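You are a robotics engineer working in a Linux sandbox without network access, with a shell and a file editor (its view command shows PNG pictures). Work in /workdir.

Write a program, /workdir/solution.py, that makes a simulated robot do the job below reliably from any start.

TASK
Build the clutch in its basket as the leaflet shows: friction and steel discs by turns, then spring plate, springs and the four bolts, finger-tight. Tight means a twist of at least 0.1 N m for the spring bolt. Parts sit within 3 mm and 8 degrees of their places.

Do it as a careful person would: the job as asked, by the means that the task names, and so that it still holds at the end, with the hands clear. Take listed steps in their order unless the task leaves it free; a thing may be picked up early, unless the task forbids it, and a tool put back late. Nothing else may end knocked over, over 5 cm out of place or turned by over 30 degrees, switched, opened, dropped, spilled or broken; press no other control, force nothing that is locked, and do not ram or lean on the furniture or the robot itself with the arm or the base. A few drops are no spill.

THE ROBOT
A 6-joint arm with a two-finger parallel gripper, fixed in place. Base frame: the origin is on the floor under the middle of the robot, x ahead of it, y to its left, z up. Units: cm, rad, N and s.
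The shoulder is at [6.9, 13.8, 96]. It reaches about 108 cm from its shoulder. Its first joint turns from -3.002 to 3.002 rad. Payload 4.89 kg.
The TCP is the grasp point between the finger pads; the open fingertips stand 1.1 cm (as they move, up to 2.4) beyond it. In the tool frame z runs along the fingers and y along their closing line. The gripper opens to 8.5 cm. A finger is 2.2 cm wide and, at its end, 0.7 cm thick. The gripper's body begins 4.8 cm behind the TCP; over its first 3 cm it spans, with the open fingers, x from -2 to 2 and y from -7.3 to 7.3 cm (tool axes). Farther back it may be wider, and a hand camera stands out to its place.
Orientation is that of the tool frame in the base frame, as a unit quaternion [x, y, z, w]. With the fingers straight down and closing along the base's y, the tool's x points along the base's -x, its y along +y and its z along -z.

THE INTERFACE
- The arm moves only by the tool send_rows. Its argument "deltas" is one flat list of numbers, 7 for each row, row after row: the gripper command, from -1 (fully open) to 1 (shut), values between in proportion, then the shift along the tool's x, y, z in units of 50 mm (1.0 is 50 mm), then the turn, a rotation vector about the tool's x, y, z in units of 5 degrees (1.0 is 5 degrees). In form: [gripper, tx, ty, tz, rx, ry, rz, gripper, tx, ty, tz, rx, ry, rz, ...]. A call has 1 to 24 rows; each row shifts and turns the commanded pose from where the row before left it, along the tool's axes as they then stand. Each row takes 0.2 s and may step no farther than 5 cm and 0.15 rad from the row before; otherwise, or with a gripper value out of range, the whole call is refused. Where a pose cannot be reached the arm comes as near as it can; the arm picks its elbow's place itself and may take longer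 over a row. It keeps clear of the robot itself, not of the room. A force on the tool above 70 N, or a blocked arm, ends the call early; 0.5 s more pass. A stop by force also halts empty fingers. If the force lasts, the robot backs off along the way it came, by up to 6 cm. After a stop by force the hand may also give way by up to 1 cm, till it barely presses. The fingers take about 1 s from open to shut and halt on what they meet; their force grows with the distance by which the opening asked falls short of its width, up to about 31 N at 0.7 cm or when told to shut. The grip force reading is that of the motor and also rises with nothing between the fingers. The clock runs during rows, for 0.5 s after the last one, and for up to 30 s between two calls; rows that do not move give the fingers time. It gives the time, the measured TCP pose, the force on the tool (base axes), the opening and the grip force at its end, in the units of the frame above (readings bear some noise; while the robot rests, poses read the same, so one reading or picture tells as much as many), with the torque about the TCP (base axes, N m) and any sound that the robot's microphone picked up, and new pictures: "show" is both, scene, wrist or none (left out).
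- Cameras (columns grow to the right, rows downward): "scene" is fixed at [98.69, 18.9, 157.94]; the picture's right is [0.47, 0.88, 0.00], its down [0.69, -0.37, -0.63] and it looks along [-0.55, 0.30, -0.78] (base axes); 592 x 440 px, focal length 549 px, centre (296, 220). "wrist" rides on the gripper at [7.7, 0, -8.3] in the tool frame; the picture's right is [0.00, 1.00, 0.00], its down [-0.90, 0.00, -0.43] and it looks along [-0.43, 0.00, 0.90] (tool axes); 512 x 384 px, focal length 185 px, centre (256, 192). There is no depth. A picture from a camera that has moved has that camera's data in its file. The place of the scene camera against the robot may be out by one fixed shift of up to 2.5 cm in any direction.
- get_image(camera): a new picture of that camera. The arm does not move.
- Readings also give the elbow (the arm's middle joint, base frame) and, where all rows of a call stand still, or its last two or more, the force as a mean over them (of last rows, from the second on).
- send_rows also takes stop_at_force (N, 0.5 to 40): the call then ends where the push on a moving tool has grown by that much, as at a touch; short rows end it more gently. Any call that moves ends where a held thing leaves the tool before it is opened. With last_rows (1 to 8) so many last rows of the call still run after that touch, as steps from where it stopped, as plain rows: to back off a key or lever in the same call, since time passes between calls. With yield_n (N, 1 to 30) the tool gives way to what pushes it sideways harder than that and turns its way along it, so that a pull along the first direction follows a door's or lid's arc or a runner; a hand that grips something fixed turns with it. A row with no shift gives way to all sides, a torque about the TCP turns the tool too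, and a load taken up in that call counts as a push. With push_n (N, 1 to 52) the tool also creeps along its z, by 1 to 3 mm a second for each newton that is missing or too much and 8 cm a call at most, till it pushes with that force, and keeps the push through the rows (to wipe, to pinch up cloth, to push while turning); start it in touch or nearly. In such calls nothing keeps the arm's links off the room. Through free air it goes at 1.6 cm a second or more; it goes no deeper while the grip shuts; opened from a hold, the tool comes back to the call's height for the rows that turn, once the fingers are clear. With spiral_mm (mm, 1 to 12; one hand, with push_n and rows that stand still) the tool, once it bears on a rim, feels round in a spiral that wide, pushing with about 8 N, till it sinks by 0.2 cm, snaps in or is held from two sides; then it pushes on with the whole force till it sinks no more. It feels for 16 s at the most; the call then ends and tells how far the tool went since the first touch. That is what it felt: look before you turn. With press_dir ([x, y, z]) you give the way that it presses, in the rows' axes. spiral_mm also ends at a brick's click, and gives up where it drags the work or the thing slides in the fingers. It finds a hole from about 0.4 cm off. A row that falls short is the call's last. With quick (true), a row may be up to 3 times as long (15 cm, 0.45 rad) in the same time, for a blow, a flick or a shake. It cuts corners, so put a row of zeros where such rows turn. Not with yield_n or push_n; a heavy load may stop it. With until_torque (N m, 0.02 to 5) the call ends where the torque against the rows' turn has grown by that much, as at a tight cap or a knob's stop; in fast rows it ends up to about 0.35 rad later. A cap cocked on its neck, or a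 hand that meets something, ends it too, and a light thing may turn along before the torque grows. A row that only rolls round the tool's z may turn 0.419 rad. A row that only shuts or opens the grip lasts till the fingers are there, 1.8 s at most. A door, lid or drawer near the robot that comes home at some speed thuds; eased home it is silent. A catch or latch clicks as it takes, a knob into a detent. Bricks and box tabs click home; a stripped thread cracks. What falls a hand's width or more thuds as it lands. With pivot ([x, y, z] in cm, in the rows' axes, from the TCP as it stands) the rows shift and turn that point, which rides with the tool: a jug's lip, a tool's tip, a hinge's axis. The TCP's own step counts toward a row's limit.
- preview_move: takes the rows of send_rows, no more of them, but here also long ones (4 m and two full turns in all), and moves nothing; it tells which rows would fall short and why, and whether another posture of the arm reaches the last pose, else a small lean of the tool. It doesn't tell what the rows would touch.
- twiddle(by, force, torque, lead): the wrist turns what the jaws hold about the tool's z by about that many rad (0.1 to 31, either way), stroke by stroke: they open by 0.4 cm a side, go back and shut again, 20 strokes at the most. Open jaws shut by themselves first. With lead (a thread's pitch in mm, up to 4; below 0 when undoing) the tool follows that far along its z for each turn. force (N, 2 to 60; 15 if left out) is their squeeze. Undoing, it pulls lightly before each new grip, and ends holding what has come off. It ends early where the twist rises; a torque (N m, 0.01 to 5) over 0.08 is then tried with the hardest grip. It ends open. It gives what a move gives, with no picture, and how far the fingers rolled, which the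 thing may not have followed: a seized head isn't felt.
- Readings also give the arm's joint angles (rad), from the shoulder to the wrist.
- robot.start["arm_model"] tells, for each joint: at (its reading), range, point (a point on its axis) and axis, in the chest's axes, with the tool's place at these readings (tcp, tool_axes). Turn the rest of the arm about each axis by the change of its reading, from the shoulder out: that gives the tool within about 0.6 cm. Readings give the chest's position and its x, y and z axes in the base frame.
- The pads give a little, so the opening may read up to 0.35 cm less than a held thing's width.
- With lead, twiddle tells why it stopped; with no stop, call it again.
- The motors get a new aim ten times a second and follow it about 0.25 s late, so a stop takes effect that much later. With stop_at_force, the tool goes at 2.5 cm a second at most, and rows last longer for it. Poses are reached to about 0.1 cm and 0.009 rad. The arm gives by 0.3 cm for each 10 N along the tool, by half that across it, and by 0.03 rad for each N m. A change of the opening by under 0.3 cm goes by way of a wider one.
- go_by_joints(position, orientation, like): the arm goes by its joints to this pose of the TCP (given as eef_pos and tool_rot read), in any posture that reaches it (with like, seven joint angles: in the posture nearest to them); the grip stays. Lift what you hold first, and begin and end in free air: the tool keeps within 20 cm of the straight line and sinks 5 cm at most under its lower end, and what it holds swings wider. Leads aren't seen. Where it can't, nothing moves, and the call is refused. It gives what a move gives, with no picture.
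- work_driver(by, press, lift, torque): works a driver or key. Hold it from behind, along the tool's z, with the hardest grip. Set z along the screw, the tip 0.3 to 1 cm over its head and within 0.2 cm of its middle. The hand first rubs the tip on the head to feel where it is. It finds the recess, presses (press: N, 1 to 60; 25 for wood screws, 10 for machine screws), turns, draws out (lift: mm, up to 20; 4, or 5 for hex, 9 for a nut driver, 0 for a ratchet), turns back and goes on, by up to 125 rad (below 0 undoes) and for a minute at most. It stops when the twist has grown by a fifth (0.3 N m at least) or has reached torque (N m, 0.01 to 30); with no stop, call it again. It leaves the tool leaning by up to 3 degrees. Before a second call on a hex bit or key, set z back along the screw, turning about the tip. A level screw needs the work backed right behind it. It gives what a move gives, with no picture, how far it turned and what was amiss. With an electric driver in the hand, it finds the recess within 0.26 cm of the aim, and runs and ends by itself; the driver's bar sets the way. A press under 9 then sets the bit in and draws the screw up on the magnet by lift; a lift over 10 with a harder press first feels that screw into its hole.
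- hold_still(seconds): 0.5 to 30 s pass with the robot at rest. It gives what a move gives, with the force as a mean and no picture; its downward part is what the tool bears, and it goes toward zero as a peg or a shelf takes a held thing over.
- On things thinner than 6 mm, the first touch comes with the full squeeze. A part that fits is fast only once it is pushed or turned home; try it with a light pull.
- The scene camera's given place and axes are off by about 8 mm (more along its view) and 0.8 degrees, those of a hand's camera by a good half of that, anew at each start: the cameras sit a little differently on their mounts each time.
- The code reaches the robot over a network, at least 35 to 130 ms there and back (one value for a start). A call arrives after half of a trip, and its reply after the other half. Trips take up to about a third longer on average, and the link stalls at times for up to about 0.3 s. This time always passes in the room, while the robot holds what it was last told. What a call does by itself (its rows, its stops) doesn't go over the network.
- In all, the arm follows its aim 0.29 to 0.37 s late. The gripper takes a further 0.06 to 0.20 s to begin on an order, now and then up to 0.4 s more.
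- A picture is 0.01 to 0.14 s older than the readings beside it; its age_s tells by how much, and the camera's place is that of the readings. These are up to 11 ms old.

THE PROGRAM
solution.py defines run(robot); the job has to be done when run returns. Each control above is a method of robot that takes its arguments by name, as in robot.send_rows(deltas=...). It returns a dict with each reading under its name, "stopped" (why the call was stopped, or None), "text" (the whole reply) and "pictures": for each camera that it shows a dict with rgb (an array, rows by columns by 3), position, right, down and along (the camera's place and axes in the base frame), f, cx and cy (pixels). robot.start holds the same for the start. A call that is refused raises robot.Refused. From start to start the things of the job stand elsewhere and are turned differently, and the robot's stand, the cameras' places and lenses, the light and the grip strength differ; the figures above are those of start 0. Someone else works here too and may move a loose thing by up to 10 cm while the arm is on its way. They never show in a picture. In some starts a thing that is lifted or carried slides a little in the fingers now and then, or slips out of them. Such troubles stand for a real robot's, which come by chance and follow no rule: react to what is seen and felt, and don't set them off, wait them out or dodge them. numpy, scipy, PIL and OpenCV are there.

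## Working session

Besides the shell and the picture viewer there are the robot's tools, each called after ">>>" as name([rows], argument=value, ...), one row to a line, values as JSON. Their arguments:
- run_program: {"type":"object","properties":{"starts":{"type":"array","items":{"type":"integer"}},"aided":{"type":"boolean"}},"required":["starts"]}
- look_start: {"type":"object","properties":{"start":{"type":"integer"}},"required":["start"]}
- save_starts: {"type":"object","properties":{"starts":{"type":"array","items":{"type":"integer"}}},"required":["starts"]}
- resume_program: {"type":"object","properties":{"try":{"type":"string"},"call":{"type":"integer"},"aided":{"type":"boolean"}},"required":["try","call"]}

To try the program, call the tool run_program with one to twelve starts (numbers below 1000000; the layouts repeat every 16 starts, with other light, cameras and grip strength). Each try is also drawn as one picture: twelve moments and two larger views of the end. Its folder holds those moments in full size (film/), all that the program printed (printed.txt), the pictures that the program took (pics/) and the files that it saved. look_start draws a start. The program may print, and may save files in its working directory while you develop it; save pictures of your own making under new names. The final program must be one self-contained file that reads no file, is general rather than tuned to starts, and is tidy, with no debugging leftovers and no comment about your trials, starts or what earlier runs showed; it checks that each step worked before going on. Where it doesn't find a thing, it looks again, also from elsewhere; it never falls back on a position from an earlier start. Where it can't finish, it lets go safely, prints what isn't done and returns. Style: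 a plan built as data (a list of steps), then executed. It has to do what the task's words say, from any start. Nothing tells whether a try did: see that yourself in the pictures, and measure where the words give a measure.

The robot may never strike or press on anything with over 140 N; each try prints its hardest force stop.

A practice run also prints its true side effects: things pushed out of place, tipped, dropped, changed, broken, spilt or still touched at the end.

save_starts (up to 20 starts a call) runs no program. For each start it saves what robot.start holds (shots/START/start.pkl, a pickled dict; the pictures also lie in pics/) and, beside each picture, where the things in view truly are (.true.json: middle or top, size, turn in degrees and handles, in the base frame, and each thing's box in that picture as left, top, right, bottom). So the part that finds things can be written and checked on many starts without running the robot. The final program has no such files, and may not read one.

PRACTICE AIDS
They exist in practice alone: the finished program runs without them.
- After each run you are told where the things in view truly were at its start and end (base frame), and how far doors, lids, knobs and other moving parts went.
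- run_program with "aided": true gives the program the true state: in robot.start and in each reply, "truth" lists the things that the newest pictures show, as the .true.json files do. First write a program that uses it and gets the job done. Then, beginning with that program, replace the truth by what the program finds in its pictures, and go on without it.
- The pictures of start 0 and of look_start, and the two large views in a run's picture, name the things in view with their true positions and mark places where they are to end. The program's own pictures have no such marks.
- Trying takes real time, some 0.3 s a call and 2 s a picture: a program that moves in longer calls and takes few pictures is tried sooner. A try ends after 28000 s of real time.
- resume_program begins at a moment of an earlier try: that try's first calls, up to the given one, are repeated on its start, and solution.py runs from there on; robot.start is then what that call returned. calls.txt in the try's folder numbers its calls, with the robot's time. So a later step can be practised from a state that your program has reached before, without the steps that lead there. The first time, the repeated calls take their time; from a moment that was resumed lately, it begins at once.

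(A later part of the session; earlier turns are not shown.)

```bash
cd /workdir && cat src/70_plan.py src/30_rings.py
```

```text
# ---------------------------------------------------------------- choosing grips and places

class Grip:
    """A way to hold a part: the tool's pose in the part's frame. Only a `true` grip is fit for the basket."""

    def __init__(self, point, axes, width, beyond, cost=0.0, true=False, play=0.7, squeeze=OPEN, slack=0.27):
        self.pose = Pose(point + axes[:, 2] * (beyond - tip_reach(width)), axes)
        self.width, self.opening, self.squeeze, self.slack = width, width + play, squeeze, slack
        self.cost, self.true = cost, true


def disc_grips(kind):
    """Across the ring, at a tab or between tabs or teeth, so that the fingers can pass between the posts."""
    holds = [(0.0, 4.45, 1.42)] if kind == "steel" else [(0.0, 4.97, 1.95), (PI / 6, 4.57, 1.22)]
    stances = [(0, 0.55, 0.0), (0, 0.35, 1.5), (0, 0.02, 5.0), (-0.35, 0.35, 0.0), (0.35, 0.35, 0.0)]
    for (angle, radius, width), (lean, depth, cost), skew, side in itertools.product(
            holds, stances, (0, -0.06, 0.06, -0.12, 0.12), (-1, 1)):
        yield Grip(radius * heading(angle + skew) - THICKNESS[kind] * UP,
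                   fingers_down(angle + skew + side * PI / 2, lean), width, depth,
                   cost + 10 * abs(skew), not lean, 0.7, 0.6 if depth > 0.1 else 0.3)


def plate_grips():
    """By the knob; leaning fingers reach farther."""
    for yaw, lean in itertools.product(np.arange(4) * PI / 8, (0, -0.25, 0.25, -0.5, 0.5, -0.75, 0.75, -0.95, 0.95)):
        axes = fingers_down(yaw, lean)
        point = (0.3 + 1.1 * abs(math.sin(lean))) * UP + 0.7 * axes[:, 2] * [1, 1, 0]
        yield Grip(point, axes, 2.2, 0.0, abs(lean), not yaw and not lean, 1.0)


def side_grips(height, width, pitches):
    """Across a round part, with the fingers pointing along its axis or at an angle to it."""
    for pitch, yaw, aside, beyond in itertools.product(pitches, (0, PI), (0, -0.55, 0.55), (0.55, 0.3)):
        axes = turn([0, pitch, 0]) @ fingers_down(yaw)
        yield Grip(height * UP + aside * axes[:, 0], axes, width, beyond, abs(aside) + 3 * (0.55 - beyond))


def end_grips(middle, length):
    """From end to end of a lying part."""
    for yaw, aside in itertools.product((0, PI), (0, -0.55, 0.55)):
        axes = turn([PI / 2, 0, 0]) @ fingers_down(yaw)
        yield Grip(middle * UP + aside * axes[:, 0], axes, length, 0.3, 3.0 + abs(aside), play=0.6)


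def spring_grips():
    for height, aside in itertools.product((0.0, 0.5), (0.0, -0.45, 0.45)):
        yield Grip(np.array([aside, 0, height]), fingers_down(0), 1.65, 0.0, 2 * (height + abs(aside)), True, 0.9)
    yield from side_grips(0.15, 1.65, -np.radians([20, 35, 45, 55, 70, 90]))
    yield from end_grips(0.0, 2.5)


def bolt_grips():
    yield Grip(0.35 * UP, fingers_down(0), 1.33, 0.0, 0.0, True, 0.8)
    yield from side_grips(0.1, 1.9, -np.radians([15, 30, 45, 60, 75, 90, 105, 120, 135, 150, 180]))
    yield from end_grips(-0.05, 2.3)


def rough_grips(part):
    """From any side, on as much of a small part as can be reached; the part may turn as the fingers shut."""
    points = np.vstack([radius * RIM + z * UP for _, radius, bottom, top in SHAPES[part.kind]
                        for z in np.linspace(bottom, top, 6)])
    for yaw, lean, aside, depth in itertools.product(
            np.arange(24) * PI / 12, (0, -0.3, 0.3, -0.6, 0.6), (0, -0.5, 0.5, -1, 1, -1.5, 1.5), (0.8, 0.6)):
        axes = part.pose.R.T @ fingers_down(yaw, lean)
        x, y, z = (points @ axes).T
        between = np.abs(x - aside) < 1.1
        if between.any() and np.ptp(x[between]) > 0.55:
            tips = z[between].min() + depth * min(np.ptp(z[between]), 1.7)
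            y = y[between & (z < tips + 0.2)]
            yield Grip(axes @ [aside, (y.max() + y.min()) / 2, tips], axes, np.ptp(y), 0.0,
                       3 * abs(aside) + 2 * np.ptp(y) - 5 * depth + 4, play=0.5, slack=np.ptp(y) - 0.2)


GRIPS = {"friction": list(disc_grips("friction")), "steel": list(disc_grips("steel")), "plate": list(plate_grips()),
         "spring": list(spring_grips()), "bolt": list(bolt_grips())}


def symmetries(part):
    """The poses that are the same to this part."""
    if part.kind not in SMALL:
        return [part.pose.spun(angle) for angle in np.arange(0, 2 * PI - 0.01, PITCH[part.kind])]
    axes = [part.pose.axis] + [-part.pose.axis] * (part.kind == "spring" and part.pose.tilt > 1.0)
    poses = [level(part.pose.p, bearing(axis)).pitched(math.acos(np.clip(axis[2], -1, 1))) for axis in axes]
    return [pose.spun(angle) for pose in poses for angle in np.arange(24) * PI / 12]


class Goal:
    """Where a part may be let go. The cost stands for the work that is still to do from there."""

    def __init__(self, pose, cost, use):
        self.pose, self.cost, self.use = pose, cost, use


def lowest(kind, pose):
    """How far a part's lowest point lies below its origin."""
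    return -min((rim @ pose.R.T)[:, 2].min() for rim in rims(kind))


def basket_goals(scene, kind):
    """The next place in the basket, at a height where the hand must still be clear."""
    if kind in SMALL:
        post = next(p for p in scene.frame(POSTS) if not scene.fitted_at(kind, p))
        place, step = level(post + (POST_TOP + {"spring": -1.25, "bolt": 0.8}[kind]) * UP, scene.frame.yaw), PI / 12
    else:
        place, step = scene.frame.raised(WALL_TOP + (0.3 if kind == "plate" else 1.45)), PITCH[kind]
    return [Goal(place.spun(angle), 0.0, "basket") for angle in np.arange(0, 2 * PI - 0.01, step)]


def free_spots(arm, scene, part, spots, room):
    """The spots that no other part is near and that the hand can reach from straight above, nearest first."""
    others = [solid for other in scene.loose if other is not part for solid in other.solids()]
    footprint = np.vstack([np.zeros((1, 3))] + [share * room * RIM for share in (0.4, 0.7, 1.0)])
    column = np.vstack([footprint + z * UP for z in np.arange(-1, 3.1, 0.4)])
    spots = [spot for spot in spots if all(solid.gaps(spot.p + column).min() > 0.3 for solid in others)
             and arm.reach.solve(Pose(spot.p + 6 * UP, fingers_down(0)))[0] > 6]
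    return sorted(spots, key=lambda spot: norm(spot.p - part.pose.p) + norm(spot.p - scene.frame.p))


# How a small part may be put down: its tilt, and the cost of bringing it upright from there.
ATTITUDES = {"spring": [(0, 10), (-0.2, 11), (0.2, 11), (PI / 2, 25)],
             "bolt": [(0.95, 20), (2.0, 30), (2.25, 31), (0, 35)]}


def rest_goals(arm, scene, part):
    """Places to put a part down, to get it out of the way or to take it again in a better grip."""
    kind, goals = part.kind, []
    if kind not in SMALL:
        for rank, slot in enumerate(free_spots(arm, scene, part, scene.slots(), 6.0)):
            if norm(slot.p - part.pose.p) > 2:
                goals += [Goal(slot.raised(THICKNESS[kind]).spun(angle), 10 + 0.3 * rank, "rest")
                          for angle in np.arange(12) * PI / 6]
        return goals
    yaws = np.arange(12) * PI / 6
    if kind == "bolt":
        for rank, hole in enumerate(free_spots(arm, scene, part, scene.holes(), 1.2)[:2]):
            goals += [Goal(hole.raised(0.65).spun(yaw), 10 + 0.3 * rank, "hole") for yaw in yaws]
    for rank, spot in enumerate(free_spots(arm, scene, part, scene.clearings(), 3.0)[:5]):
        for (tilt, cost), yaw in itertools.product(ATTITUDES[kind], yaws):
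            pose = spot.spun(yaw).pitched(tilt)
            goals.append(Goal(pose.raised(lowest(kind, pose)), cost + 0.1 * rank, "rest"))
    return goals


def dump_goals(arm, scene, part):
    """Clear spots where a small part can be left tilted just as it is."""
    poses = [Pose(spot.p, turn(yaw * UP) @ part.pose.R) for yaw in np.arange(8) * PI / 4
             for spot in free_spots(arm, scene, part, scene.clearings(), 3.0)[:5]]
    return [Goal(pose.raised(lowest(part.kind, pose) + 0.2), 36, "rest") for pose in poses]


def lying_on(scene, part):
    """The loose parts that a lift of this one would disturb."""
    points = part.pose(part.points())
    swept = np.vstack([points + rise * UP for rise in np.arange(0.3, 3.0, 0.25)])
    return [other for other in scene.loose if other is not part and norm(other.pose.p - part.pose.p) < 13
            and (other.kind in SMALL or part.kind not in SMALL or other.pose.p[2] > part.pose.p[2])
            and not (part.kind == "plate" and other.kind in DISCS and other.pose.p[2] < part.pose.p[2])
            and (part.kind not in SMALL or other.kind not in SMALL)
            and min(solid.gaps(swept).min() for solid in other.solids()) < (0.1 if part.kind not in SMALL else -0.1)]


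class Move:
    """One part's way from where it lies (`start`, one of its symmetries) to a goal, in one grip."""

    def __init__(self, part, start, grip, goal, cost, blockers):
        self.part, self.start, self.grip, self.goal, self.cost, self.blockers = part, start, grip, goal, cost, blockers

    @property
    def tool(self):
        return self.start @ self.grip.pose


class Planner:
    """Weighs grips and goals for one part by the room and the reach that they leave the hand."""

    def __init__(self, arm, scene, part):
        self.arm, self.scene, self.part = arm, scene, part
        self.fixed = scene.fixtures() + scene.fence()
        self.others = [other for other in scene.loose if other is not part]

    def awkwardness(self, tool):
        lean = math.acos(np.clip(-tool.axis[2], -1, 1))
        if lean > 1.15 or abs(tool.R[2, 1]) > 0.55:
            return math.inf
        cost = lean ** 2 + 4 * tool.R[2, 1] ** 2 + 0.25 * (1 + tool.R[:, 0] @ self.scene.frame.R[:, 1])
        for miss in self.scene.misses:
            turned = np.r_[tool.axis - miss.axis, np.cross(tool.R[:, 1], miss.R[:, 1])]
            apart = np.r_[(tool.p - miss.p) / 0.6, turned / 0.3]
            cost += 8 * math.exp(-apart @ apart)
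        return cost

    def hindrance(self, tool, opening):
        """What the hand's room costs at a pose, and the loose parts that are in its way."""
        if not (self.arm.reach.allows(tool) and self.arm.reach.allows(tool.raised(2.5), 0.0)):
            return math.inf, []
        points, radii = self.arm.body(tool, opening)
        gap, cost = crowding(points, radii, self.fixed)
        if gap < -0.01:
            return math.inf, []
        cost, blockers = cost + 2 * max(0.0, 1 - self.arm.reach.solve(tool)[0] / 5), []
        for other in self.others:
            if np.linalg.norm(points - other.pose.p, axis=1).min() < 15:
                gap, more = crowding(points, radii, other.solids())
                if gap < (-0.2 if other.kind in SMALL else 0.0):
                    blockers.append(other)
                cost += 16 - 10 * max(gap, -1) if other in blockers else 2 * more
        return cost, blockers

    def cheapest(self, options, opening, bound=math.inf):
        """Of (cost, tool pose, item), the item that is best in all, as (cost, item, blockers)."""
        best = bound, None, []
        rated = [(cost + self.awkwardness(tool), tool, item) for cost, tool, item in options]
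        for base, tool, item in sorted(rated, key=lambda option: option[0]):
            if base >= best[0]:
                break
            cost, blockers = self.hindrance(tool, opening)
            if base + cost < best[0]:
                best = base + cost, item, blockers
        return best

    def move(self, goals):
        """The cheapest way to one of the goals, or else just out of a tight spot; None if there is neither."""
        part = self.part
        best = self.weigh(GRIPS[part.kind], symmetries(part), goals, None)
        if part.kind in SMALL and (not best or best.cost > 36):
            best = self.weigh(rough_grips(part), [part.pose], dump_goals(self.arm, self.scene, part), best)
        return best

    def weigh(self, grips, starts, goals, best):
        for grip in sorted(grips, key=lambda g: g.cost + 10 * (not g.true)):
            bound = (best.cost if best else math.inf) - grip.cost
            usable = [goal for goal in goals if goal.cost < bound and (grip.true or goal.use != "basket")]
            if not usable:
                continue
            picks = [(0.0, start @ grip.pose, start) for start in starts]
            pick, start, blockers = self.cheapest(picks, grip.opening, bound - min(goal.cost for goal in usable))
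            if start:
                places = [(goal.cost, goal.pose @ grip.pose, goal) for goal in usable]
                place, goal, more = self.cheapest(places, grip.opening, bound - pick)
                if goal:
                    blockers = lying_on(self.scene, self.part) + blockers + more
                    best = Move(self.part, start, grip, goal, grip.cost + pick + place, blockers)
        return best


# ---------------------------------------------------------------- fitting outlines to edges

class Outline:
    """Points on a thing's upper edges, with level normals that point out of the (maybe bright) material."""

    def __init__(self, *pieces, bright=False):
        self.bright = bright
        self.points = np.vstack([p for p, _ in pieces])
        self.normals = np.vstack([n for _, n in pieces])


def circle(radius, angles, z=0.0, hole=False, centre=(0, 0)):
    out = heading(angles)
    return radius * out + [*centre, z], -out if hole else out


def rectangle(half_x, half_y, z=0.0, spacing=0.6):
    points, normals = [], []
    for k, (near, far) in enumerate([(half_x, half_y), (half_y, half_x)] * 2):
        along = np.arange(0.3 - far, far - 0.2, spacing)[:, None]
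        points.append(near * heading(k * PI / 2) + along * heading((k + 1) * PI / 2) + z * UP)
        normals.append(np.tile(heading(k * PI / 2), (len(along), 1)))
    return np.vstack(points), np.vstack(normals)


def repeated(count, offsets_deg):
    return np.radians(np.add.outer(np.arange(count) * 360 / count, offsets_deg)).ravel()


class Edges:
    """The picture's edges nearest to an outline. Edges with a side face below them are left out."""

    def __init__(self, view, outline, pose, reach, hidden=None):
        points, normals = pose(outline.points), outline.normals @ pose.R.T
        sight = points - view.pose.p
        pixels = view.project(points)
        along = unit(view.project(points + 0.02 * np.cross(pose.axis, normals)) - pixels)
        across = along[:, ::-1] * [1, -1]
        offsets = np.arange(-reach - 1.5, reach + 1.6, 0.5)
        lines = pixels[:, None] + offsets[:, None] * across[:, None]
        facing = np.sum(unit(sight) * normals, 1)
        keep = (facing > -0.12) & (sight @ view.pose.axis > 2) & view.sees(lines).all(1)
        if hidden is not None:
            keep &= ~hidden(view, points)
        self.view, self.expected = view, int(keep.sum())
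        profile = view.sample(view.rgb, lines, cv2.INTER_CUBIC)
        profile = profile + 1.5 * (profile - profile.mean(2, keepdims=True))
        change = profile[:, 3:] + profile[:, 2:-1] - profile[:, 1:-2] - profile[:, :-3]
        slope = np.linalg.norm(change, axis=2)
        if outline.bright:
            outward = np.sign(np.sum((view.project(points + 0.02 * normals) - pixels) * across, 1))
            slope = np.maximum(-outward[:, None] * change.sum(2) / math.sqrt(3), 0)
        middles = offsets[:-3] + 0.75
        crest = (slope[:, 1:-1] >= slope[:, :-2]) & (slope[:, 1:-1] >= slope[:, 2:])
        merit = crest * np.sqrt(slope[:, 1:-1]) * np.exp(-0.5 * (middles[1:-1] / reach) ** 2)
        best, rows = merit.argmax(1) + 1, np.arange(len(points))
        before, top, after = (slope[rows, best + k] for k in (-1, 0, 1))
        shift = middles[best] + 0.25 * (before - after) / np.minimum(before - 2 * top + after, -1e-6)
        keep &= (merit.max(1) > 0) & (top > 12)
        self.points, self.across = outline.points[keep], across[keep]
        self.targets = (pixels + shift[:, None] * across)[keep]
        self.weights = np.sqrt(np.minimum(top[keep] / 60, 1.0))

    def misses(self, pose, camera=None):
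        return np.sum((self.view.project(pose(self.points), camera) - self.targets) * self.across, 1)


def solve(residuals, size, scale=0.4, rounds=25):
    """Robust least squares from zero, by damped and reweighted Gauss-Newton steps."""
    def cost(r):
        return np.log1p((r / scale) ** 2).sum()

    x, damping = np.zeros(size), 1e-3
    r = residuals(x)
    for _ in range(rounds):
        slopes = np.array([residuals(x + step) - r for step in 1e-4 * np.eye(size)]) / 1e-4
        weighted = slopes / (1 + (r / scale) ** 2)
        curve = weighted @ slopes.T
        for _ in range(6):
            step = -np.linalg.solve(curve + damping * np.diag(np.diag(curve)) + 1e-9 * np.eye(size), weighted @ r)
            trial = residuals(x + step)
            if cost(trial) <= cost(r):
                break
            damping *= 10
        else:
            break
        gain, x, r, damping = cost(r) - cost(trial), x + step, trial, damping / 4
        if gain < 2e-4 * cost(r):
            break
    return x


def fit_outline(views, outline, pose, spread, reaches=(4, 3, 2, 1.5), hidden=None):
    """Refines a pose; `spread` is its doubt in x, y, z and about them. Also gives the share of edges met."""
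    spread, prior = np.array(spread, float), pose
    for reach in reaches:
        found = [Edges(view, outline, pose, reach, hidden) for view in views]
        so_far = np.r_[pose.p - prior.p, rotvec_of(pose.R @ prior.R.T)]

        def residuals(x):
            trial = pose.nudged(x * spread)
            pull = 0.05 * (so_far / spread + x)
            return np.concatenate([e.weights * e.misses(trial) for e in found] + [np.tile(pull, 16)])

        pose = pose.nudged(solve(residuals, 6, 0.25 * reach) * spread)
    met = sum(int((np.abs(e.misses(pose)) < 0.6).sum()) for e in found)
    return pose, met / max(sum(e.expected for e in found), 0.15 * len(outline.points))


# ---------------------------------------------------------------- discs (origin: middle of the top face)

DISC_RADIUS, DISC_BORE, TOOTH_RADIUS = 5.2, 4.09, 3.89
THICKNESS = {"friction": 0.3, "steel": 0.2, "plate": 0.5}
PITCH = {"friction": PI / 3, "steel": PI / 6, "plate": PI / 2}
OUTLINES = {
    "friction": Outline(circle(5.24, repeated(6, [11, 19, 23, 26, 34, 37, 41, 49])),
                        circle(4.15, repeated(24, [5, 10]), hole=True)),
    "steel": Outline(circle(DISC_RADIUS, repeated(60, [0])),
                     circle(DISC_BORE, repeated(12, [-2, 2]), hole=True),
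                     circle(TOOTH_RADIUS, repeated(12, [13, 17]), hole=True)),
    "plain": Outline(circle(DISC_RADIUS, repeated(72, [0]))),
}


def ring_scores(view, grid, z):
    """How well a friction disc and a steel disc fit at each cell of the grid, from 0 to 1."""
    pad = int(6.5 / grid.step) + 1
    wide = Grid(grid.point(grid.n // 2, grid.n // 2, z), (grid.n // 2 + pad + 0.5) * grid.step, grid.step)
    rgb, seen = wide.rectify(view, z)
    red, yellow = chroma(cv2.GaussianBlur(rgb, (0, 0), 0.2 / grid.step))
    scores = {}
    for kind, feature in (("friction", red), ("steel", -np.hypot(red, yellow))):
        image, total = np.where(seen, feature, np.nan), 0.0
        for direction in heading(np.arange(24) * PI / 12):
            corners = np.rint(np.outer([3.3, 4.62, 6.0], direction[:2]) / grid.step).astype(int) + pad
            inside, band, outside = (image[y:y + grid.n, x:x + grid.n] for x, y in corners)
            total = total + np.clip(np.nan_to_num(band - np.maximum(inside, outside)), -0.1, 0.2)
        scores[kind] = total / (24 * 0.2)
    return scores


def peaks(score, grid, z, least, apart, most):
    """The best cells of a score as (value, point), best first."""
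    score, found = np.array(score, np.float32), []
    while len(found) < most and score.max() >= least:
        row, column = np.unravel_index(score.argmax(), score.shape)
        found.append((float(score[row, column]), grid.point(column, row, z)))
        cv2.circle(score, (int(column), int(row)), int(apart / grid.step), -1e9, -1)
    return found


def spot_ring(view, kind, near, half):
    """The best place for a level disc near a point, as (score, point)."""
    grid = Grid(near, half, 0.15)
    score = cv2.GaussianBlur(ring_scores(view, grid, near[2])[kind], (0, 0), 1.5)
    return peaks(score, grid, near[2], -9, 1, 1)[0]


def harmonic(views, pose, order, radii, measure, side=0):
    """Phase of a pattern that repeats `order` times round a disc; `measure` maps colours at the radii to a value."""
    angles, total = np.arange(720) * PI / 360, 0j
    window = np.ones(720 // order)
    for view in views:
        points = pose(np.multiply.outer(radii, heading(angles)))
        pixels = view.project(points)
        away = np.sum(unit(points[0] - view.pose.p) * unit(points[0] - pose.p), 1)
        seen = view.sees(pixels).all(0) & (side * away > -0.25)
        value = measure(*view.sample(view.rgb, pixels)) * seen

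        def smooth(v):
            return np.convolve(np.tile(v, 3), window, "same")[720:1440] / len(window)

        ripple = value - smooth(value)
        ripple = ripple / (smooth(np.abs(ripple)) + 0.3 * np.abs(ripple[seen]).mean() + 1e-6) if seen.any() else ripple
        total += np.sum(ripple * (smooth(seen) > 0.99) * np.exp(1j * order * angles))
    return np.angle(total) / order


def disc_turn(views, kind, pose, known=False):
    """The disc's pose with its x axis on a tab or on a gap between teeth."""
    if kind == "steel":
        return pose.spun(harmonic(views, pose, 12, [3.98, 4.5], lambda a, b: np.linalg.norm(a - b, axis=1), -1))
    if not known:
        pose = pose.spun(harmonic(views, pose, 6, [5.55], lambda a: -np.hypot(*chroma(a))))
    return pose.spun(harmonic(views, pose, 24, [4.4, 4.6, 4.8], lambda *c: -chroma(sum(c) / 3)[0]))


def fit_disc(views, kind, pose, spread=(0.5, 0.5, 0.3, 0.1, 0.1), known=False, hidden=None):
    """The disc's pose and the share of its edges that were met."""
    spread = (*spread, 1e-5)
    first = OUTLINES["plain" if kind == "steel" and not known else kind]
    pose, _ = fit_outline(views, first, pose, spread, (5, 4, 3), hidden)
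    pose = disc_turn(views, kind, pose, known)
    pose, share = fit_outline(views, OUTLINES[kind], pose, spread, (2.5, 2, 1.5), hidden)
    return disc_turn(views, kind, pose, True), share


def calibrate(views, discs):
    """Finds how the hand camera really sits, from level discs seen in several views.

    Updates the views and gives the correction and the height of the discs' underside."""
    fix, height = views[0].fix, np.median([pose.p[2] - THICKNESS[kind] for kind, pose in discs])
    places = np.array([pose.p[:2] for _, pose in discs])
    yaws = [pose.yaw for _, pose in discs]

    def unpack(x):
        moved = places + x[7:].reshape(-1, 2)
        poses = [level([*xy, height + x[6] + THICKNESS[kind]], yaw) for xy, yaw, (kind, _) in zip(moved, yaws, discs)]
        return fix.nudged(x[:6] * [1, 1, 1, 0.03, 0.03, 0.03]), poses

    size = 7 + places.size
    for reach in (0, 3, 2, 2, 1.5):
        poses = unpack(np.zeros(size))[1]
        sightings = []
        for k, ((kind, _), pose) in enumerate(zip(discs, poses)):
            for view in views:
                if reach:
                    sightings.append((k, view, Edges(view, OUTLINES[kind], pose, reach)))
                elif view.sees(view.project(pose.p[None]))[0]:
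                    score, point = spot_ring(view, kind, pose.p, 2.5)
                    if score > 0.55:
                        sightings.append((k, view, view.project(point)))

        def residuals(x):
            trial, moved = unpack(x)
            cameras = {id(view): view.given @ trial for view in views}
            return np.concatenate([0.1 * x] + [
                seen.weights * seen.misses(moved[k], cameras[id(view)]) if reach else
                view.project(moved[k].p, cameras[id(view)]) - seen for k, view, seen in sightings])

        x = solve(residuals, size, 0.25 * reach or 2.0)
        fix, poses = unpack(x)
        places, height = places + x[7:].reshape(-1, 2), height + x[6]
        for view in views:
            view.fix = fix
        yaws = [disc_turn(views, kind, pose).yaw for (kind, _), pose in zip(discs, poses)]
    return fix, height, [(kind, level(pose.p, yaw)) for (kind, _), pose, yaw in zip(discs, poses, yaws)]


def rings_at(view, grid, z):
    """The level discs that a picture shows at a height, as (score, kind, point)."""
    scores = ring_scores(view, grid, z)
    return [(score, kind, point) for kind in scores for score, point in peaks(scores[kind], grid, z, 0.45, 5, 4)]


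def first_sight(view, grid, z):
    """The level discs at about this height, as (kind, pose), set to the height that their size tells."""
    heights = z + (view.pose.p[2] - z) * np.array([0, -0.08, 0.08, -0.16, 0.16])
    rings = max((rings_at(view, grid, h) for h in heights), key=lambda found: sum(ring[0] for ring in found))
    for _ in range(2):
        if len({kind for _, kind, _ in rings}) < 2:
            return []
        fits = [fit_outline([view], OUTLINES["plain"], level(point), (5, 5, 8, 1e-5, 1e-5, 1e-5), (3, 2, 2, 1.5))
                for _, _, point in rings]
        rings = rings_at(view, grid, np.median([pose.p[2] for pose, _ in sorted(fits, key=lambda fit: -fit[1])[:5]]))
    return [(kind, level(point)) for _, kind, point in rings]
```

```bash
cd /workdir && cat src/05_dev.py src/10_core.py src/15_hand.py src/20_arm.py
```

```text
import pickle, io as _io, glob as _glob, time as _time  # DEV
_KEPT = []  # DEV
def TRACE(*a):  # DEV
    with open('trace.txt', 'a') as f: print(*a, file=f)  # DEV
def LOG(*a):  # DEV
    TRACE('##', *a)  # DEV
def KEEP(picture, arm):  # DEV
    _KEPT.append(1)  # DEV
    TRACE('picture', len(_KEPT) - 1, arm.reading['time'])  # DEV
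    pickle.dump(dict(picture=picture, tool=(arm.pose.p, arm.pose.R), width=arm.width, fix=(arm.fix.p, arm.fix.R), gains=arm.gains, truth=arm.reading.get('truth'), time=arm.reading['time']), open('v%03d.pkl' % (len(_KEPT) - 1), 'wb'))  # DEV
def _flat(o, memo):  # DEV
    if isinstance(o, (list, tuple)): return type(o)(_flat(x, memo) for x in o) if type(o) in (list, tuple) else None  # DEV
    if isinstance(o, dict): return {k: _flat(v, memo) for k, v in o.items()}  # DEV
    if type(o).__name__ in ('Job', 'Arm', 'Reach', 'Scene', 'Part', 'Pose', 'Grip', 'Move', 'Goal'):  # DEV
        if id(o) not in memo: memo[id(o)] = {'__c': type(o).__name__, **{k: _flat(v, memo) for k, v in vars(o).items() if k not in ('robot', 'reading', 'views')}}  # DEV
        return memo[id(o)]  # DEV
    return o  # DEV
def _unflat(o, memo):  # DEV
    if isinstance(o, (list, tuple)): return type(o)(_unflat(x, memo) for x in o)  # DEV
    if isinstance(o, dict) and '__c' in o:  # DEV
        if id(o) not in memo:  # DEV
            memo[id(o)] = x = object.__new__(globals()[o['__c']]); vars(x).update({k: _unflat(v, memo) for k, v in o.items() if k != '__c'})  # DEV
        return memo[id(o)]  # DEV
    return {k: _unflat(v, memo) for k, v in o.items()} if isinstance(o, dict) else o  # DEV
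def SAVE(job):  # DEV
    pickle.dump(_flat(job, {}), open('state_%07.1f.pkl' % job.arm.reading['time'], 'wb'))  # DEV
def LOAD(robot):  # DEV
    if not RESUME: return None  # DEV
    job = _unflat(pickle.loads(RESUME), {}); job.arm.robot, job.arm.reading = robot, robot.start  # DEV
    return job  # DEV
RESUME = None  # DEV
"""Builds a multi-plate clutch in its basket: discs by turns, spring plate, springs and finger-tight bolts.

The hand camera is calibrated on the discs and then finds every part. Each part is looked at closely, gripped
(by way of a resting place if it lies badly), measured again in the fingers, felt into its seat and checked there.
Units are cm, rad and N. The plan is at the end of the file.
"""
import functools
import itertools
import math

import cv2
import numpy as np
from scipy.spatial.transform import Rotation

PI = math.pi
UP = np.array([0.0, 0.0, 1.0])


class Trouble(Exception):
    """A step did not go as planned."""


# ---------------------------------------------------------------- geometry

def unit(v):
    v = np.asarray(v, float)
    return v / (np.linalg.norm(v, axis=-1, keepdims=True) + 1e-12)


def norm(v):
    return float(np.linalg.norm(v))


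def wrap(angle, period=2 * PI):
    return (angle + period / 2) % period - period / 2


def heading(angle):
    """Level unit vector(s) at the given angle(s) from the x axis."""
    angle = np.asarray(angle, float)
    return np.stack([np.cos(angle), np.sin(angle), np.zeros_like(angle)], -1)


def bearing(v):
    return math.atan2(v[1], v[0])


def turn(rotvec):
    return cv2.Rodrigues(np.asarray(rotvec, float))[0]


def rotvec_of(matrix):
    return Rotation.from_matrix(matrix).as_rotvec()


def swing(a, b):
    """Rotation vector of the shortest turn from direction a to direction b."""
    axis = np.cross(a, b)
    if norm(axis) < 1e-9:
        return np.zeros(3) if a @ b > 0 else PI * unit(np.cross(a, [0.6, 0.8, 0.0]))
    return unit(axis) * math.atan2(norm(axis), a @ b)


class Pose:
    """A rigid transform: position p and axes R (as columns)."""

    def __init__(self, p=(0, 0, 0), R=None):
        self.p = np.array(p, float)
        self.R = np.eye(3) if R is None else np.array(R, float)

    def __call__(self, points):
        return np.asarray(points, float) @ self.R.T + self.p

    def __matmul__(self, other):
        return Pose(self(other.p), self.R @ other.R)

    def inv(self):
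        return Pose(-self.p @ self.R, self.R.T)

    def moved(self, shift):
        return Pose(self.p + shift, self.R)

    def raised(self, dz):
        return self.moved(dz * UP)

    def at_height(self, z):
        return self.raised(z - self.p[2])

    def nudged(self, x):
        """Shifted by x[:3] and turned about its own origin by x[3:6], both in outer axes."""
        return Pose(self.p + x[:3], turn(x[3:6]) @ self.R)

    def spun(self, angle):
        return Pose(self.p, self.R @ turn(angle * UP))

    def pitched(self, angle):
        return Pose(self.p, self.R @ turn([0, angle, 0]))

    @property
    def axis(self):
        return self.R[:, 2]

    @property
    def yaw(self):
        return bearing((turn(swing(self.axis, UP)) @ self.R)[:, 0])

    @property
    def tilt(self):
        return math.acos(np.clip(self.R[2, 2], -1, 1))


def level(p, yaw=0.0):
    return Pose(p, turn(yaw * UP))


def fingers_down(yaw, lean=0.0):
    """Tool axes with the camera towards yaw; a positive lean lifts the camera's side."""
    c, s = math.cos(yaw), math.sin(yaw)
    return np.array([[c, s, 0], [s, -c, 0], [0, 0, -1.0]]) @ turn([0, lean, 0])


def tip_reach(width):
    """How far the fingertips stand beyond the TCP at an opening."""
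    return math.sqrt(5.72 ** 2 - (width / 2 - 0.6) ** 2) - 3.29


# ---------------------------------------------------------------- pictures

class View:
    """One picture with the camera's reported pose; `fix` corrects that pose."""

    def __init__(self, picture, fix=None, width=None):
        self.rgb = np.asarray(picture["rgb"], np.float32)
        axes = np.array([picture["right"], picture["down"], picture["along"]], float).T
        self.given = Pose(picture["position"], Rotation.from_matrix(axes).as_matrix())
        self.f = float(picture["f"])
        self.centre = np.array([picture["cx"] - 0.5, picture["cy"] - 0.5])
        self.fix = fix or Pose()
        self.width = width
        self.free = np.ones(self.rgb.shape[:2], np.uint8)
        self.tool = None

    @property
    def pose(self):
        return self.given @ self.fix

    def project(self, points, pose=None):
        pose = pose or self.pose
        q = (np.asarray(points, float) - pose.p) @ pose.R
        return self.centre + self.f * q[..., :2] / np.maximum(q[..., 2:], 0.5)

    def rays(self, pixels):
        xy = (np.asarray(pixels, float) - self.centre) / self.f
        return unit(np.concatenate([xy, np.ones_like(xy[..., :1])], -1) @ self.pose.R.T)

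    def on_plane(self, pixels, z):
        rays, eye = self.rays(pixels), self.pose.p
        return eye + rays * (z - eye[2]) / np.minimum(rays[..., 2:], -1e-3)

    def sample(self, image, pixels, mode=cv2.INTER_LINEAR):
        pixels = np.clip(pixels, -1000, 2000).astype(np.float32)
        flat = pixels.reshape(-1, pixels.shape[-2], 2)
        values = cv2.remap(image, flat[..., 0], flat[..., 1], mode)
        return values.reshape(pixels.shape[:-1] + image.shape[2:])

    def sees(self, pixels):
        return self.sample(self.free, pixels, cv2.INTER_NEAREST) > 0


class Grid:
    """A square level raster; rows run along y, columns along x."""

    def __init__(self, centre, half, step):
        self.step, self.n = step, 2 * int(half / step) + 1
        self.origin = np.asarray(centre[:2], float) - (self.n // 2) * step

    def points(self, z):
        ticks = np.arange(self.n) * self.step
        x, y = np.meshgrid(self.origin[0] + ticks, self.origin[1] + ticks)
        return np.stack([x, y, np.full_like(x, z)], -1)

    def cell(self, points):
        return (np.asarray(points)[..., :2] - self.origin) / self.step

    def point(self, column, row, z):
        return np.array([*(self.origin + self.step * np.array([column, row])), z])

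    def rectify(self, view, z, image=None):
        """The picture laid on the plane at height z, and where it is valid."""
        pixels = view.project(self.points(z))
        return view.sample(view.rgb if image is None else image, pixels), view.sees(pixels)


def chroma(rgb):
    """Red over green and green over blue as logarithms: free of brightness."""
    logs = np.log(np.maximum(rgb, 0) + 6.0)
    return logs[..., 0] - logs[..., 1], logs[..., 1] - logs[..., 2]


# ---------------------------------------------------------------- the hand's shape

def finger_pieces(width):
    """Convex pieces of both fingers: (half width along tool x, outline in tool y and z)."""
    h, t = width / 2, tip_reach(width)
    shut = 0.8 * (1 - width / 8.5)
    knuckle = np.array([3.06 + 3.17 * math.cos(shut - 0.12), -8.35 + 3.17 * math.sin(shut - 0.12)])

    def link(a, b, radius):
        rim = radius * heading(np.arange(8) * PI / 4)[:, :2]
        return np.vstack([rim + a, rim + b])

    half = [(1.1, [h, t] + np.array([[0, 0], [0.75, 0], [0.75, -3.75], [0, -3.75]])),
            (0.85, [h, t] + np.array([[0.7, -0.58], [1.3, -0.58], [1.45, -1.0], [1.9, -3.75], [0.7, -3.75]])),
            (1.35, [h, t] + np.array([[0.1, -3.75], [1.9, -3.75], [3.1, -4.8], [3.1, -5.6], [0.1, -5.0]])),
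            (1.95, link([1.32, -7.75], [h + 0.75, t - 4.45], 0.65)),
            (1.35, link(knuckle, [h + 2.55, t - 5.1], 0.65))]
    return half + [(x, outline * [-1, 1]) for x, outline in half]


def prism(half, outline):
    return np.vstack([np.insert(outline, 0, x, axis=1) for x in (-half, half)])


def hand_mask(view):
    """Which pixels of the hand camera's picture the hand itself leaves free."""
    covered = np.zeros(view.rgb.shape[:2], np.uint8)
    palm = (3.75, np.array([[-3.75, -6.6], [3.75, -6.6], [3.75, -8.5], [-3.75, -8.5]]))
    for half, outline in finger_pieces(view.width) + [palm]:
        pixels = view.project(view.tool(prism(half, outline)))
        cv2.fillConvexPoly(covered, cv2.convexHull(np.rint(pixels).astype(np.int32)), 1)
    free = 1 - cv2.dilate(covered, np.ones((3, 3), np.uint8))
    free[:1], free[-1:], free[:, :1], free[:, -1:] = 0, 0, 0, 0
    return free


@functools.lru_cache(maxsize=None)
def finger_points(width):
    """Points on the surface of both fingers and of the palm between them, in the tool frame."""
    points = []
    for half, outline in finger_pieces(width) + [(2.0, np.array([[-2.5, -4.8], [2.5, -4.8], [3.5, -8], [-3.5, -8]]))]:
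        spacing = 0.38 if half < 1.2 else 1.0
        corners = cv2.convexHull(outline.astype(np.float32))[:, 0]
        border = np.vstack([np.linspace(a, b, math.ceil(norm(b - a) / spacing), endpoint=False)
                            for a, b in zip(corners, np.roll(corners, -1, 0))])
        points += [np.insert(border, 0, x, axis=1) for x in np.linspace(-half, half, 5 if half < 1.2 else 3)]
    return np.vstack(points)


# ---------------------------------------------------------------- the arm

OPEN = 8.5
ROLL_LIMIT = 2.98


class Reach:
    """Closed-form reach and wrist roll of the arm, from the robot's own model."""

    def __init__(self, start):
        model = start["arm_model"]
        point, side = np.array(model["point"], float), np.array(model["axis"][1], float)
        self.shoulder = point[0] + start["chest position"]
        out = np.cross(side, UP)
        flat = (point - point[0]) @ np.array([out, UP]).T
        self.offset = float((point[5] - point[0]) @ side)
        self.span = norm(flat[3] - flat[1]) + norm(flat[4] - flat[3])
        axis5, axis6 = np.array(model["axis"][5], float), np.array(model["axis"][6], float)
        self.wrist = abs(float((point[6] - point[4]) @ axis5))
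        self.hand = float((np.array(model["tcp"]) - point[5]) @ axis6)

    def solve(self, pose):
        """Spare reach in cm, the first joint's angle and the last joint's angle."""
        centre = pose.p - self.hand * pose.axis - self.shoulder
        base = bearing(centre) - math.asin(min(1.0, self.offset / max(norm(centre[:2]), 1e-6)))
        side = heading(base + PI / 2)
        inward = unit(np.cross(side, pose.axis))
        spare = self.span - norm(centre - self.offset * side + self.wrist * inward)
        x = pose.R[:, 0]
        return spare, base, math.atan2(np.cross(inward, x) @ pose.axis, inward @ x)

    def wrist_points(self, pose):
        """Where the wrist's housings are for a tool pose."""
        side = heading(self.solve(pose)[1] + PI / 2)
        centre, inward = pose.p - self.hand * pose.axis, self.wrist * unit(np.cross(side, pose.axis))
        return centre + np.array([0 * side, inward, inward - self.offset * side])

    def allows(self, pose, spare=0.5):
        left, _, roll = self.solve(pose)
        return left >= spare and abs(roll) <= ROLL_LIMIT


class Arm:
    """Motion, grip and pictures on top of the robot's controls."""

    def __init__(self, robot):
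        self.robot = robot
        self.reading = robot.start
        self.reach = Reach(robot.start)
        self.aim = self.pose
        self.opening = OPEN
        self.mount = self.pose.inv() @ View(robot.start["pictures"]["wrist"]).given
        self.fix = Pose()
        self.gains = np.ones(3, np.float32)

    @property
    def pose(self):
        return Pose(self.reading["eef_pos"], Rotation.from_quat(self.reading["tool_rot"]).as_matrix())

    @property
    def width(self):
        return float(self.reading["gripper_width"])

    @property
    def eye(self):
        """The hand camera in the tool frame."""
        return self.mount @ self.fix

    def body(self, pose, width):
        """Spheres that cover the fingers, the hand, its camera and the wrist, as (centres, radii)."""
        camera = self.eye([0, 0, -1.3])
        balls = np.array([[0, 0, -11, 4.3], [0, 0, -15, 4.4], [0, 0, -20, 5.0], [-4.2, 0, -12, 3.0], [*camera, 2.3],
                          [*(camera + [3.5, 0, -13]) / 2, 1.3]])
        fingers = finger_points(round(width, 1))
        centres = np.vstack([pose(fingers), pose(balls[:, :3]), self.reach.wrist_points(pose)])
        return centres, np.r_[np.zeros(len(fingers)), balls[:, 3], [7.0] * 3]

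    def line(self, start, goal, step):
        """Poses along a straight line; the wrist rolls the way round that its joint allows."""
        parts = []
        for pose in (start, goal):
            lean = swing(-UP, pose.axis)
            _, base, roll = self.reach.solve(pose)
            yaw = bearing((turn(-lean) @ pose.R)[:, 0])
            near = PI + base - roll
            parts.append((lean, near + wrap(yaw - near)))
        (lean0, yaw0), (lean1, yaw1) = parts
        angle = norm(lean1 - lean0) + abs(yaw1 - yaw0)
        count = max(1, math.ceil(norm(goal.p - start.p) / step), math.ceil(angle / 0.14))
        return [Pose(start.p + t * (goal.p - start.p),
                     turn(lean0 + t * (lean1 - lean0)) @ fingers_down(yaw0 + t * (yaw1 - yaw0)))
                for t in np.arange(1, count + 1) / count]

    def send(self, poses, show=None, **options):
        """Runs through the poses; tells why the robot stopped early, if it did."""
        for first in range(0, len(poses), 24):
            deltas, last = [], self.aim
            for pose in poses[first:first + 24]:
                step = last.inv() @ pose
                deltas += [1 - 2 * self.opening / OPEN, *(step.p / 5), *(rotvec_of(step.R) / math.radians(5))]
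                last = pose
            if show and first + 24 >= len(poses):
                options["show"] = show
            self.reading = self.robot.send_rows(deltas=[float(v) for v in deltas], **options)
            self.aim = last
            TRACE('send', self.reading['time'], self.aim.p.round(2), self.reading['eef_pos'], self.reading['force'], self.opening, self.width, self.reading['stopped'] or '', self.reading.get('sound', ''))  # DEV
            if self.reading["stopped"] or norm(self.pose.p - last.p) > 1.2:
                self.aim = self.pose
                return self.reading["stopped"] or "fell short"
        return None

    def move(self, *goals, step=4.5, rest=0, **options):
        """Straight lines through the goals; `rest` still rows let the arm come to a halt."""
        poses, last = [], self.aim
        for goal in goals:
            if poses:
                poses.append(last)
            poses += self.line(last, goal, step)
            last = goal
        return self.send(poses + [last] * rest, **options)

    def go(self, *goals, **options):
        """A move through free air, which has to arrive."""
        stopped = self.move(*goals, **options)
        if stopped:
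            raise Trouble("the arm was stopped: " + stopped)
        off = self.aim.inv() @ self.pose
        if norm(off.p) > 0.22 or norm(rotvec_of(off.R)) > 0.02:
            TRACE('resync', off.p.round(2), rotvec_of(off.R).round(3))  # DEV
            self.aim = self.pose

    def press(self, force, poses=None, **options):
        """Pushes along the fingers with a steady force while running through the poses."""
        self.send(poses or [self.aim] * 3, push_n=force, **options)
        self.aim = self.pose

    def twiddle(self, angle, lead, torque):
        """Turns the held screw stroke by stroke; gives the angle and whether it stopped early."""
        self.reading = self.robot.twiddle(by=angle, force=15, torque=torque, lead=lead)
        self.aim, self.opening = self.pose, self.width
        LOG('  twiddle', self.reading['time'], self.reading['eef_pos'], self.reading.get('fingers rolled'), self.reading.get('strokes'), self.reading['stopped'], self.reading.get('sound'))  # DEV
        return abs(float(self.reading.get("fingers rolled", 0))), bool(self.reading["stopped"])

    def route(self, goal, height):
        """Corners of a way to the goal: up to the height, across and down."""
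        start = self.aim
        if norm(goal.p[:2] - start.p[:2]) < 0.5 and norm(rotvec_of(start.R.T @ goal.R)) < 0.1:
            return [goal]
        corners = [self.within_reach(start.at_height(height))] if start.p[2] < height - 0.5 else []
        if goal.p[2] < height - 0.5:
            corners.append(self.within_reach(goal.at_height(height)))
        return corners + [goal]

    def within_reach(self, pose):
        """The pose, drawn towards the shoulder as far as the arm needs."""
        inward = -heading(bearing(pose.p - self.reach.shoulder))
        return pose.moved(inward * max(0.0, 0.4 - self.reach.solve(pose)[0]) * 1.1)

    def settle(self, goal, point=(0, 0, 0), across=0.06, upward=0.12, tries=7):
        """Corrects until a point that rides with the tool is where the goal pose puts it."""
        for count in range(tries + 1):
            error = goal(point) - self.pose(point)
            slack = 1 + 0.1 * count
            if count == tries or (norm(error[:2]) < across * slack and abs(error[2]) < upward * slack):
                break
            self.send([self.aim.moved(0.7 * error)] * 2)
        TRACE('settled', count, error.round(3))  # DEV
        return error

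    def set_grip(self, opening, **options):
        self.opening = float(np.clip(opening, 0.0, OPEN))
        self.send([self.aim], **options)

    def twist(self):
        """The torque about the vertical in N m, as a mean of several readings unless it is plainly small."""
        readings = [self.reading["wrist_torque"][2]]
        while len(readings) < 6 and np.mean(readings) > 0.07:
            self.reading = self.robot.hold_still(seconds=0.5)
            readings.append(self.reading["wrist_torque"][2])
        return float(np.mean(readings))

    def picture(self, camera="wrist"):
        pictures = self.reading.get("pictures") or {}
        if camera not in pictures:
            pictures = self.robot.get_image(camera=camera)["pictures"]
        if camera != "wrist":
            return View(pictures[camera])
        view = View(pictures[camera], self.fix, self.width)
        view.rgb, view.tool = view.rgb * self.gains, self.pose
        view.free = hand_mask(view)
        KEEP(pictures[camera], self)  # DEV
        self.reading = dict(self.reading, pictures={})
        return view

    def viewpoint(self, target, height, yaw, lean=0.0, aside=0.0):
        """A tool pose at this height with the target in the clear part of the hand camera's picture."""
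        for share in np.arange(0, 0.8, 0.1):
            outward = heading(bearing(target - self.reach.shoulder))
            R = turn(share * np.cross(-UP, outward)) @ fingers_down(yaw, lean)
            eye, sight = R @ self.eye.p, R @ unit([-0.12, aside, 1])
            pose = Pose(target - sight * (target[2] - height - eye[2]) / sight[2] - eye, R)
            if self.reach.solve(pose)[0] > 1.0:
                break
        roll = self.reach.solve(pose)[2]
        return self.within_reach(pose.spun(np.clip(roll, -2.8, 2.8) - roll))
```

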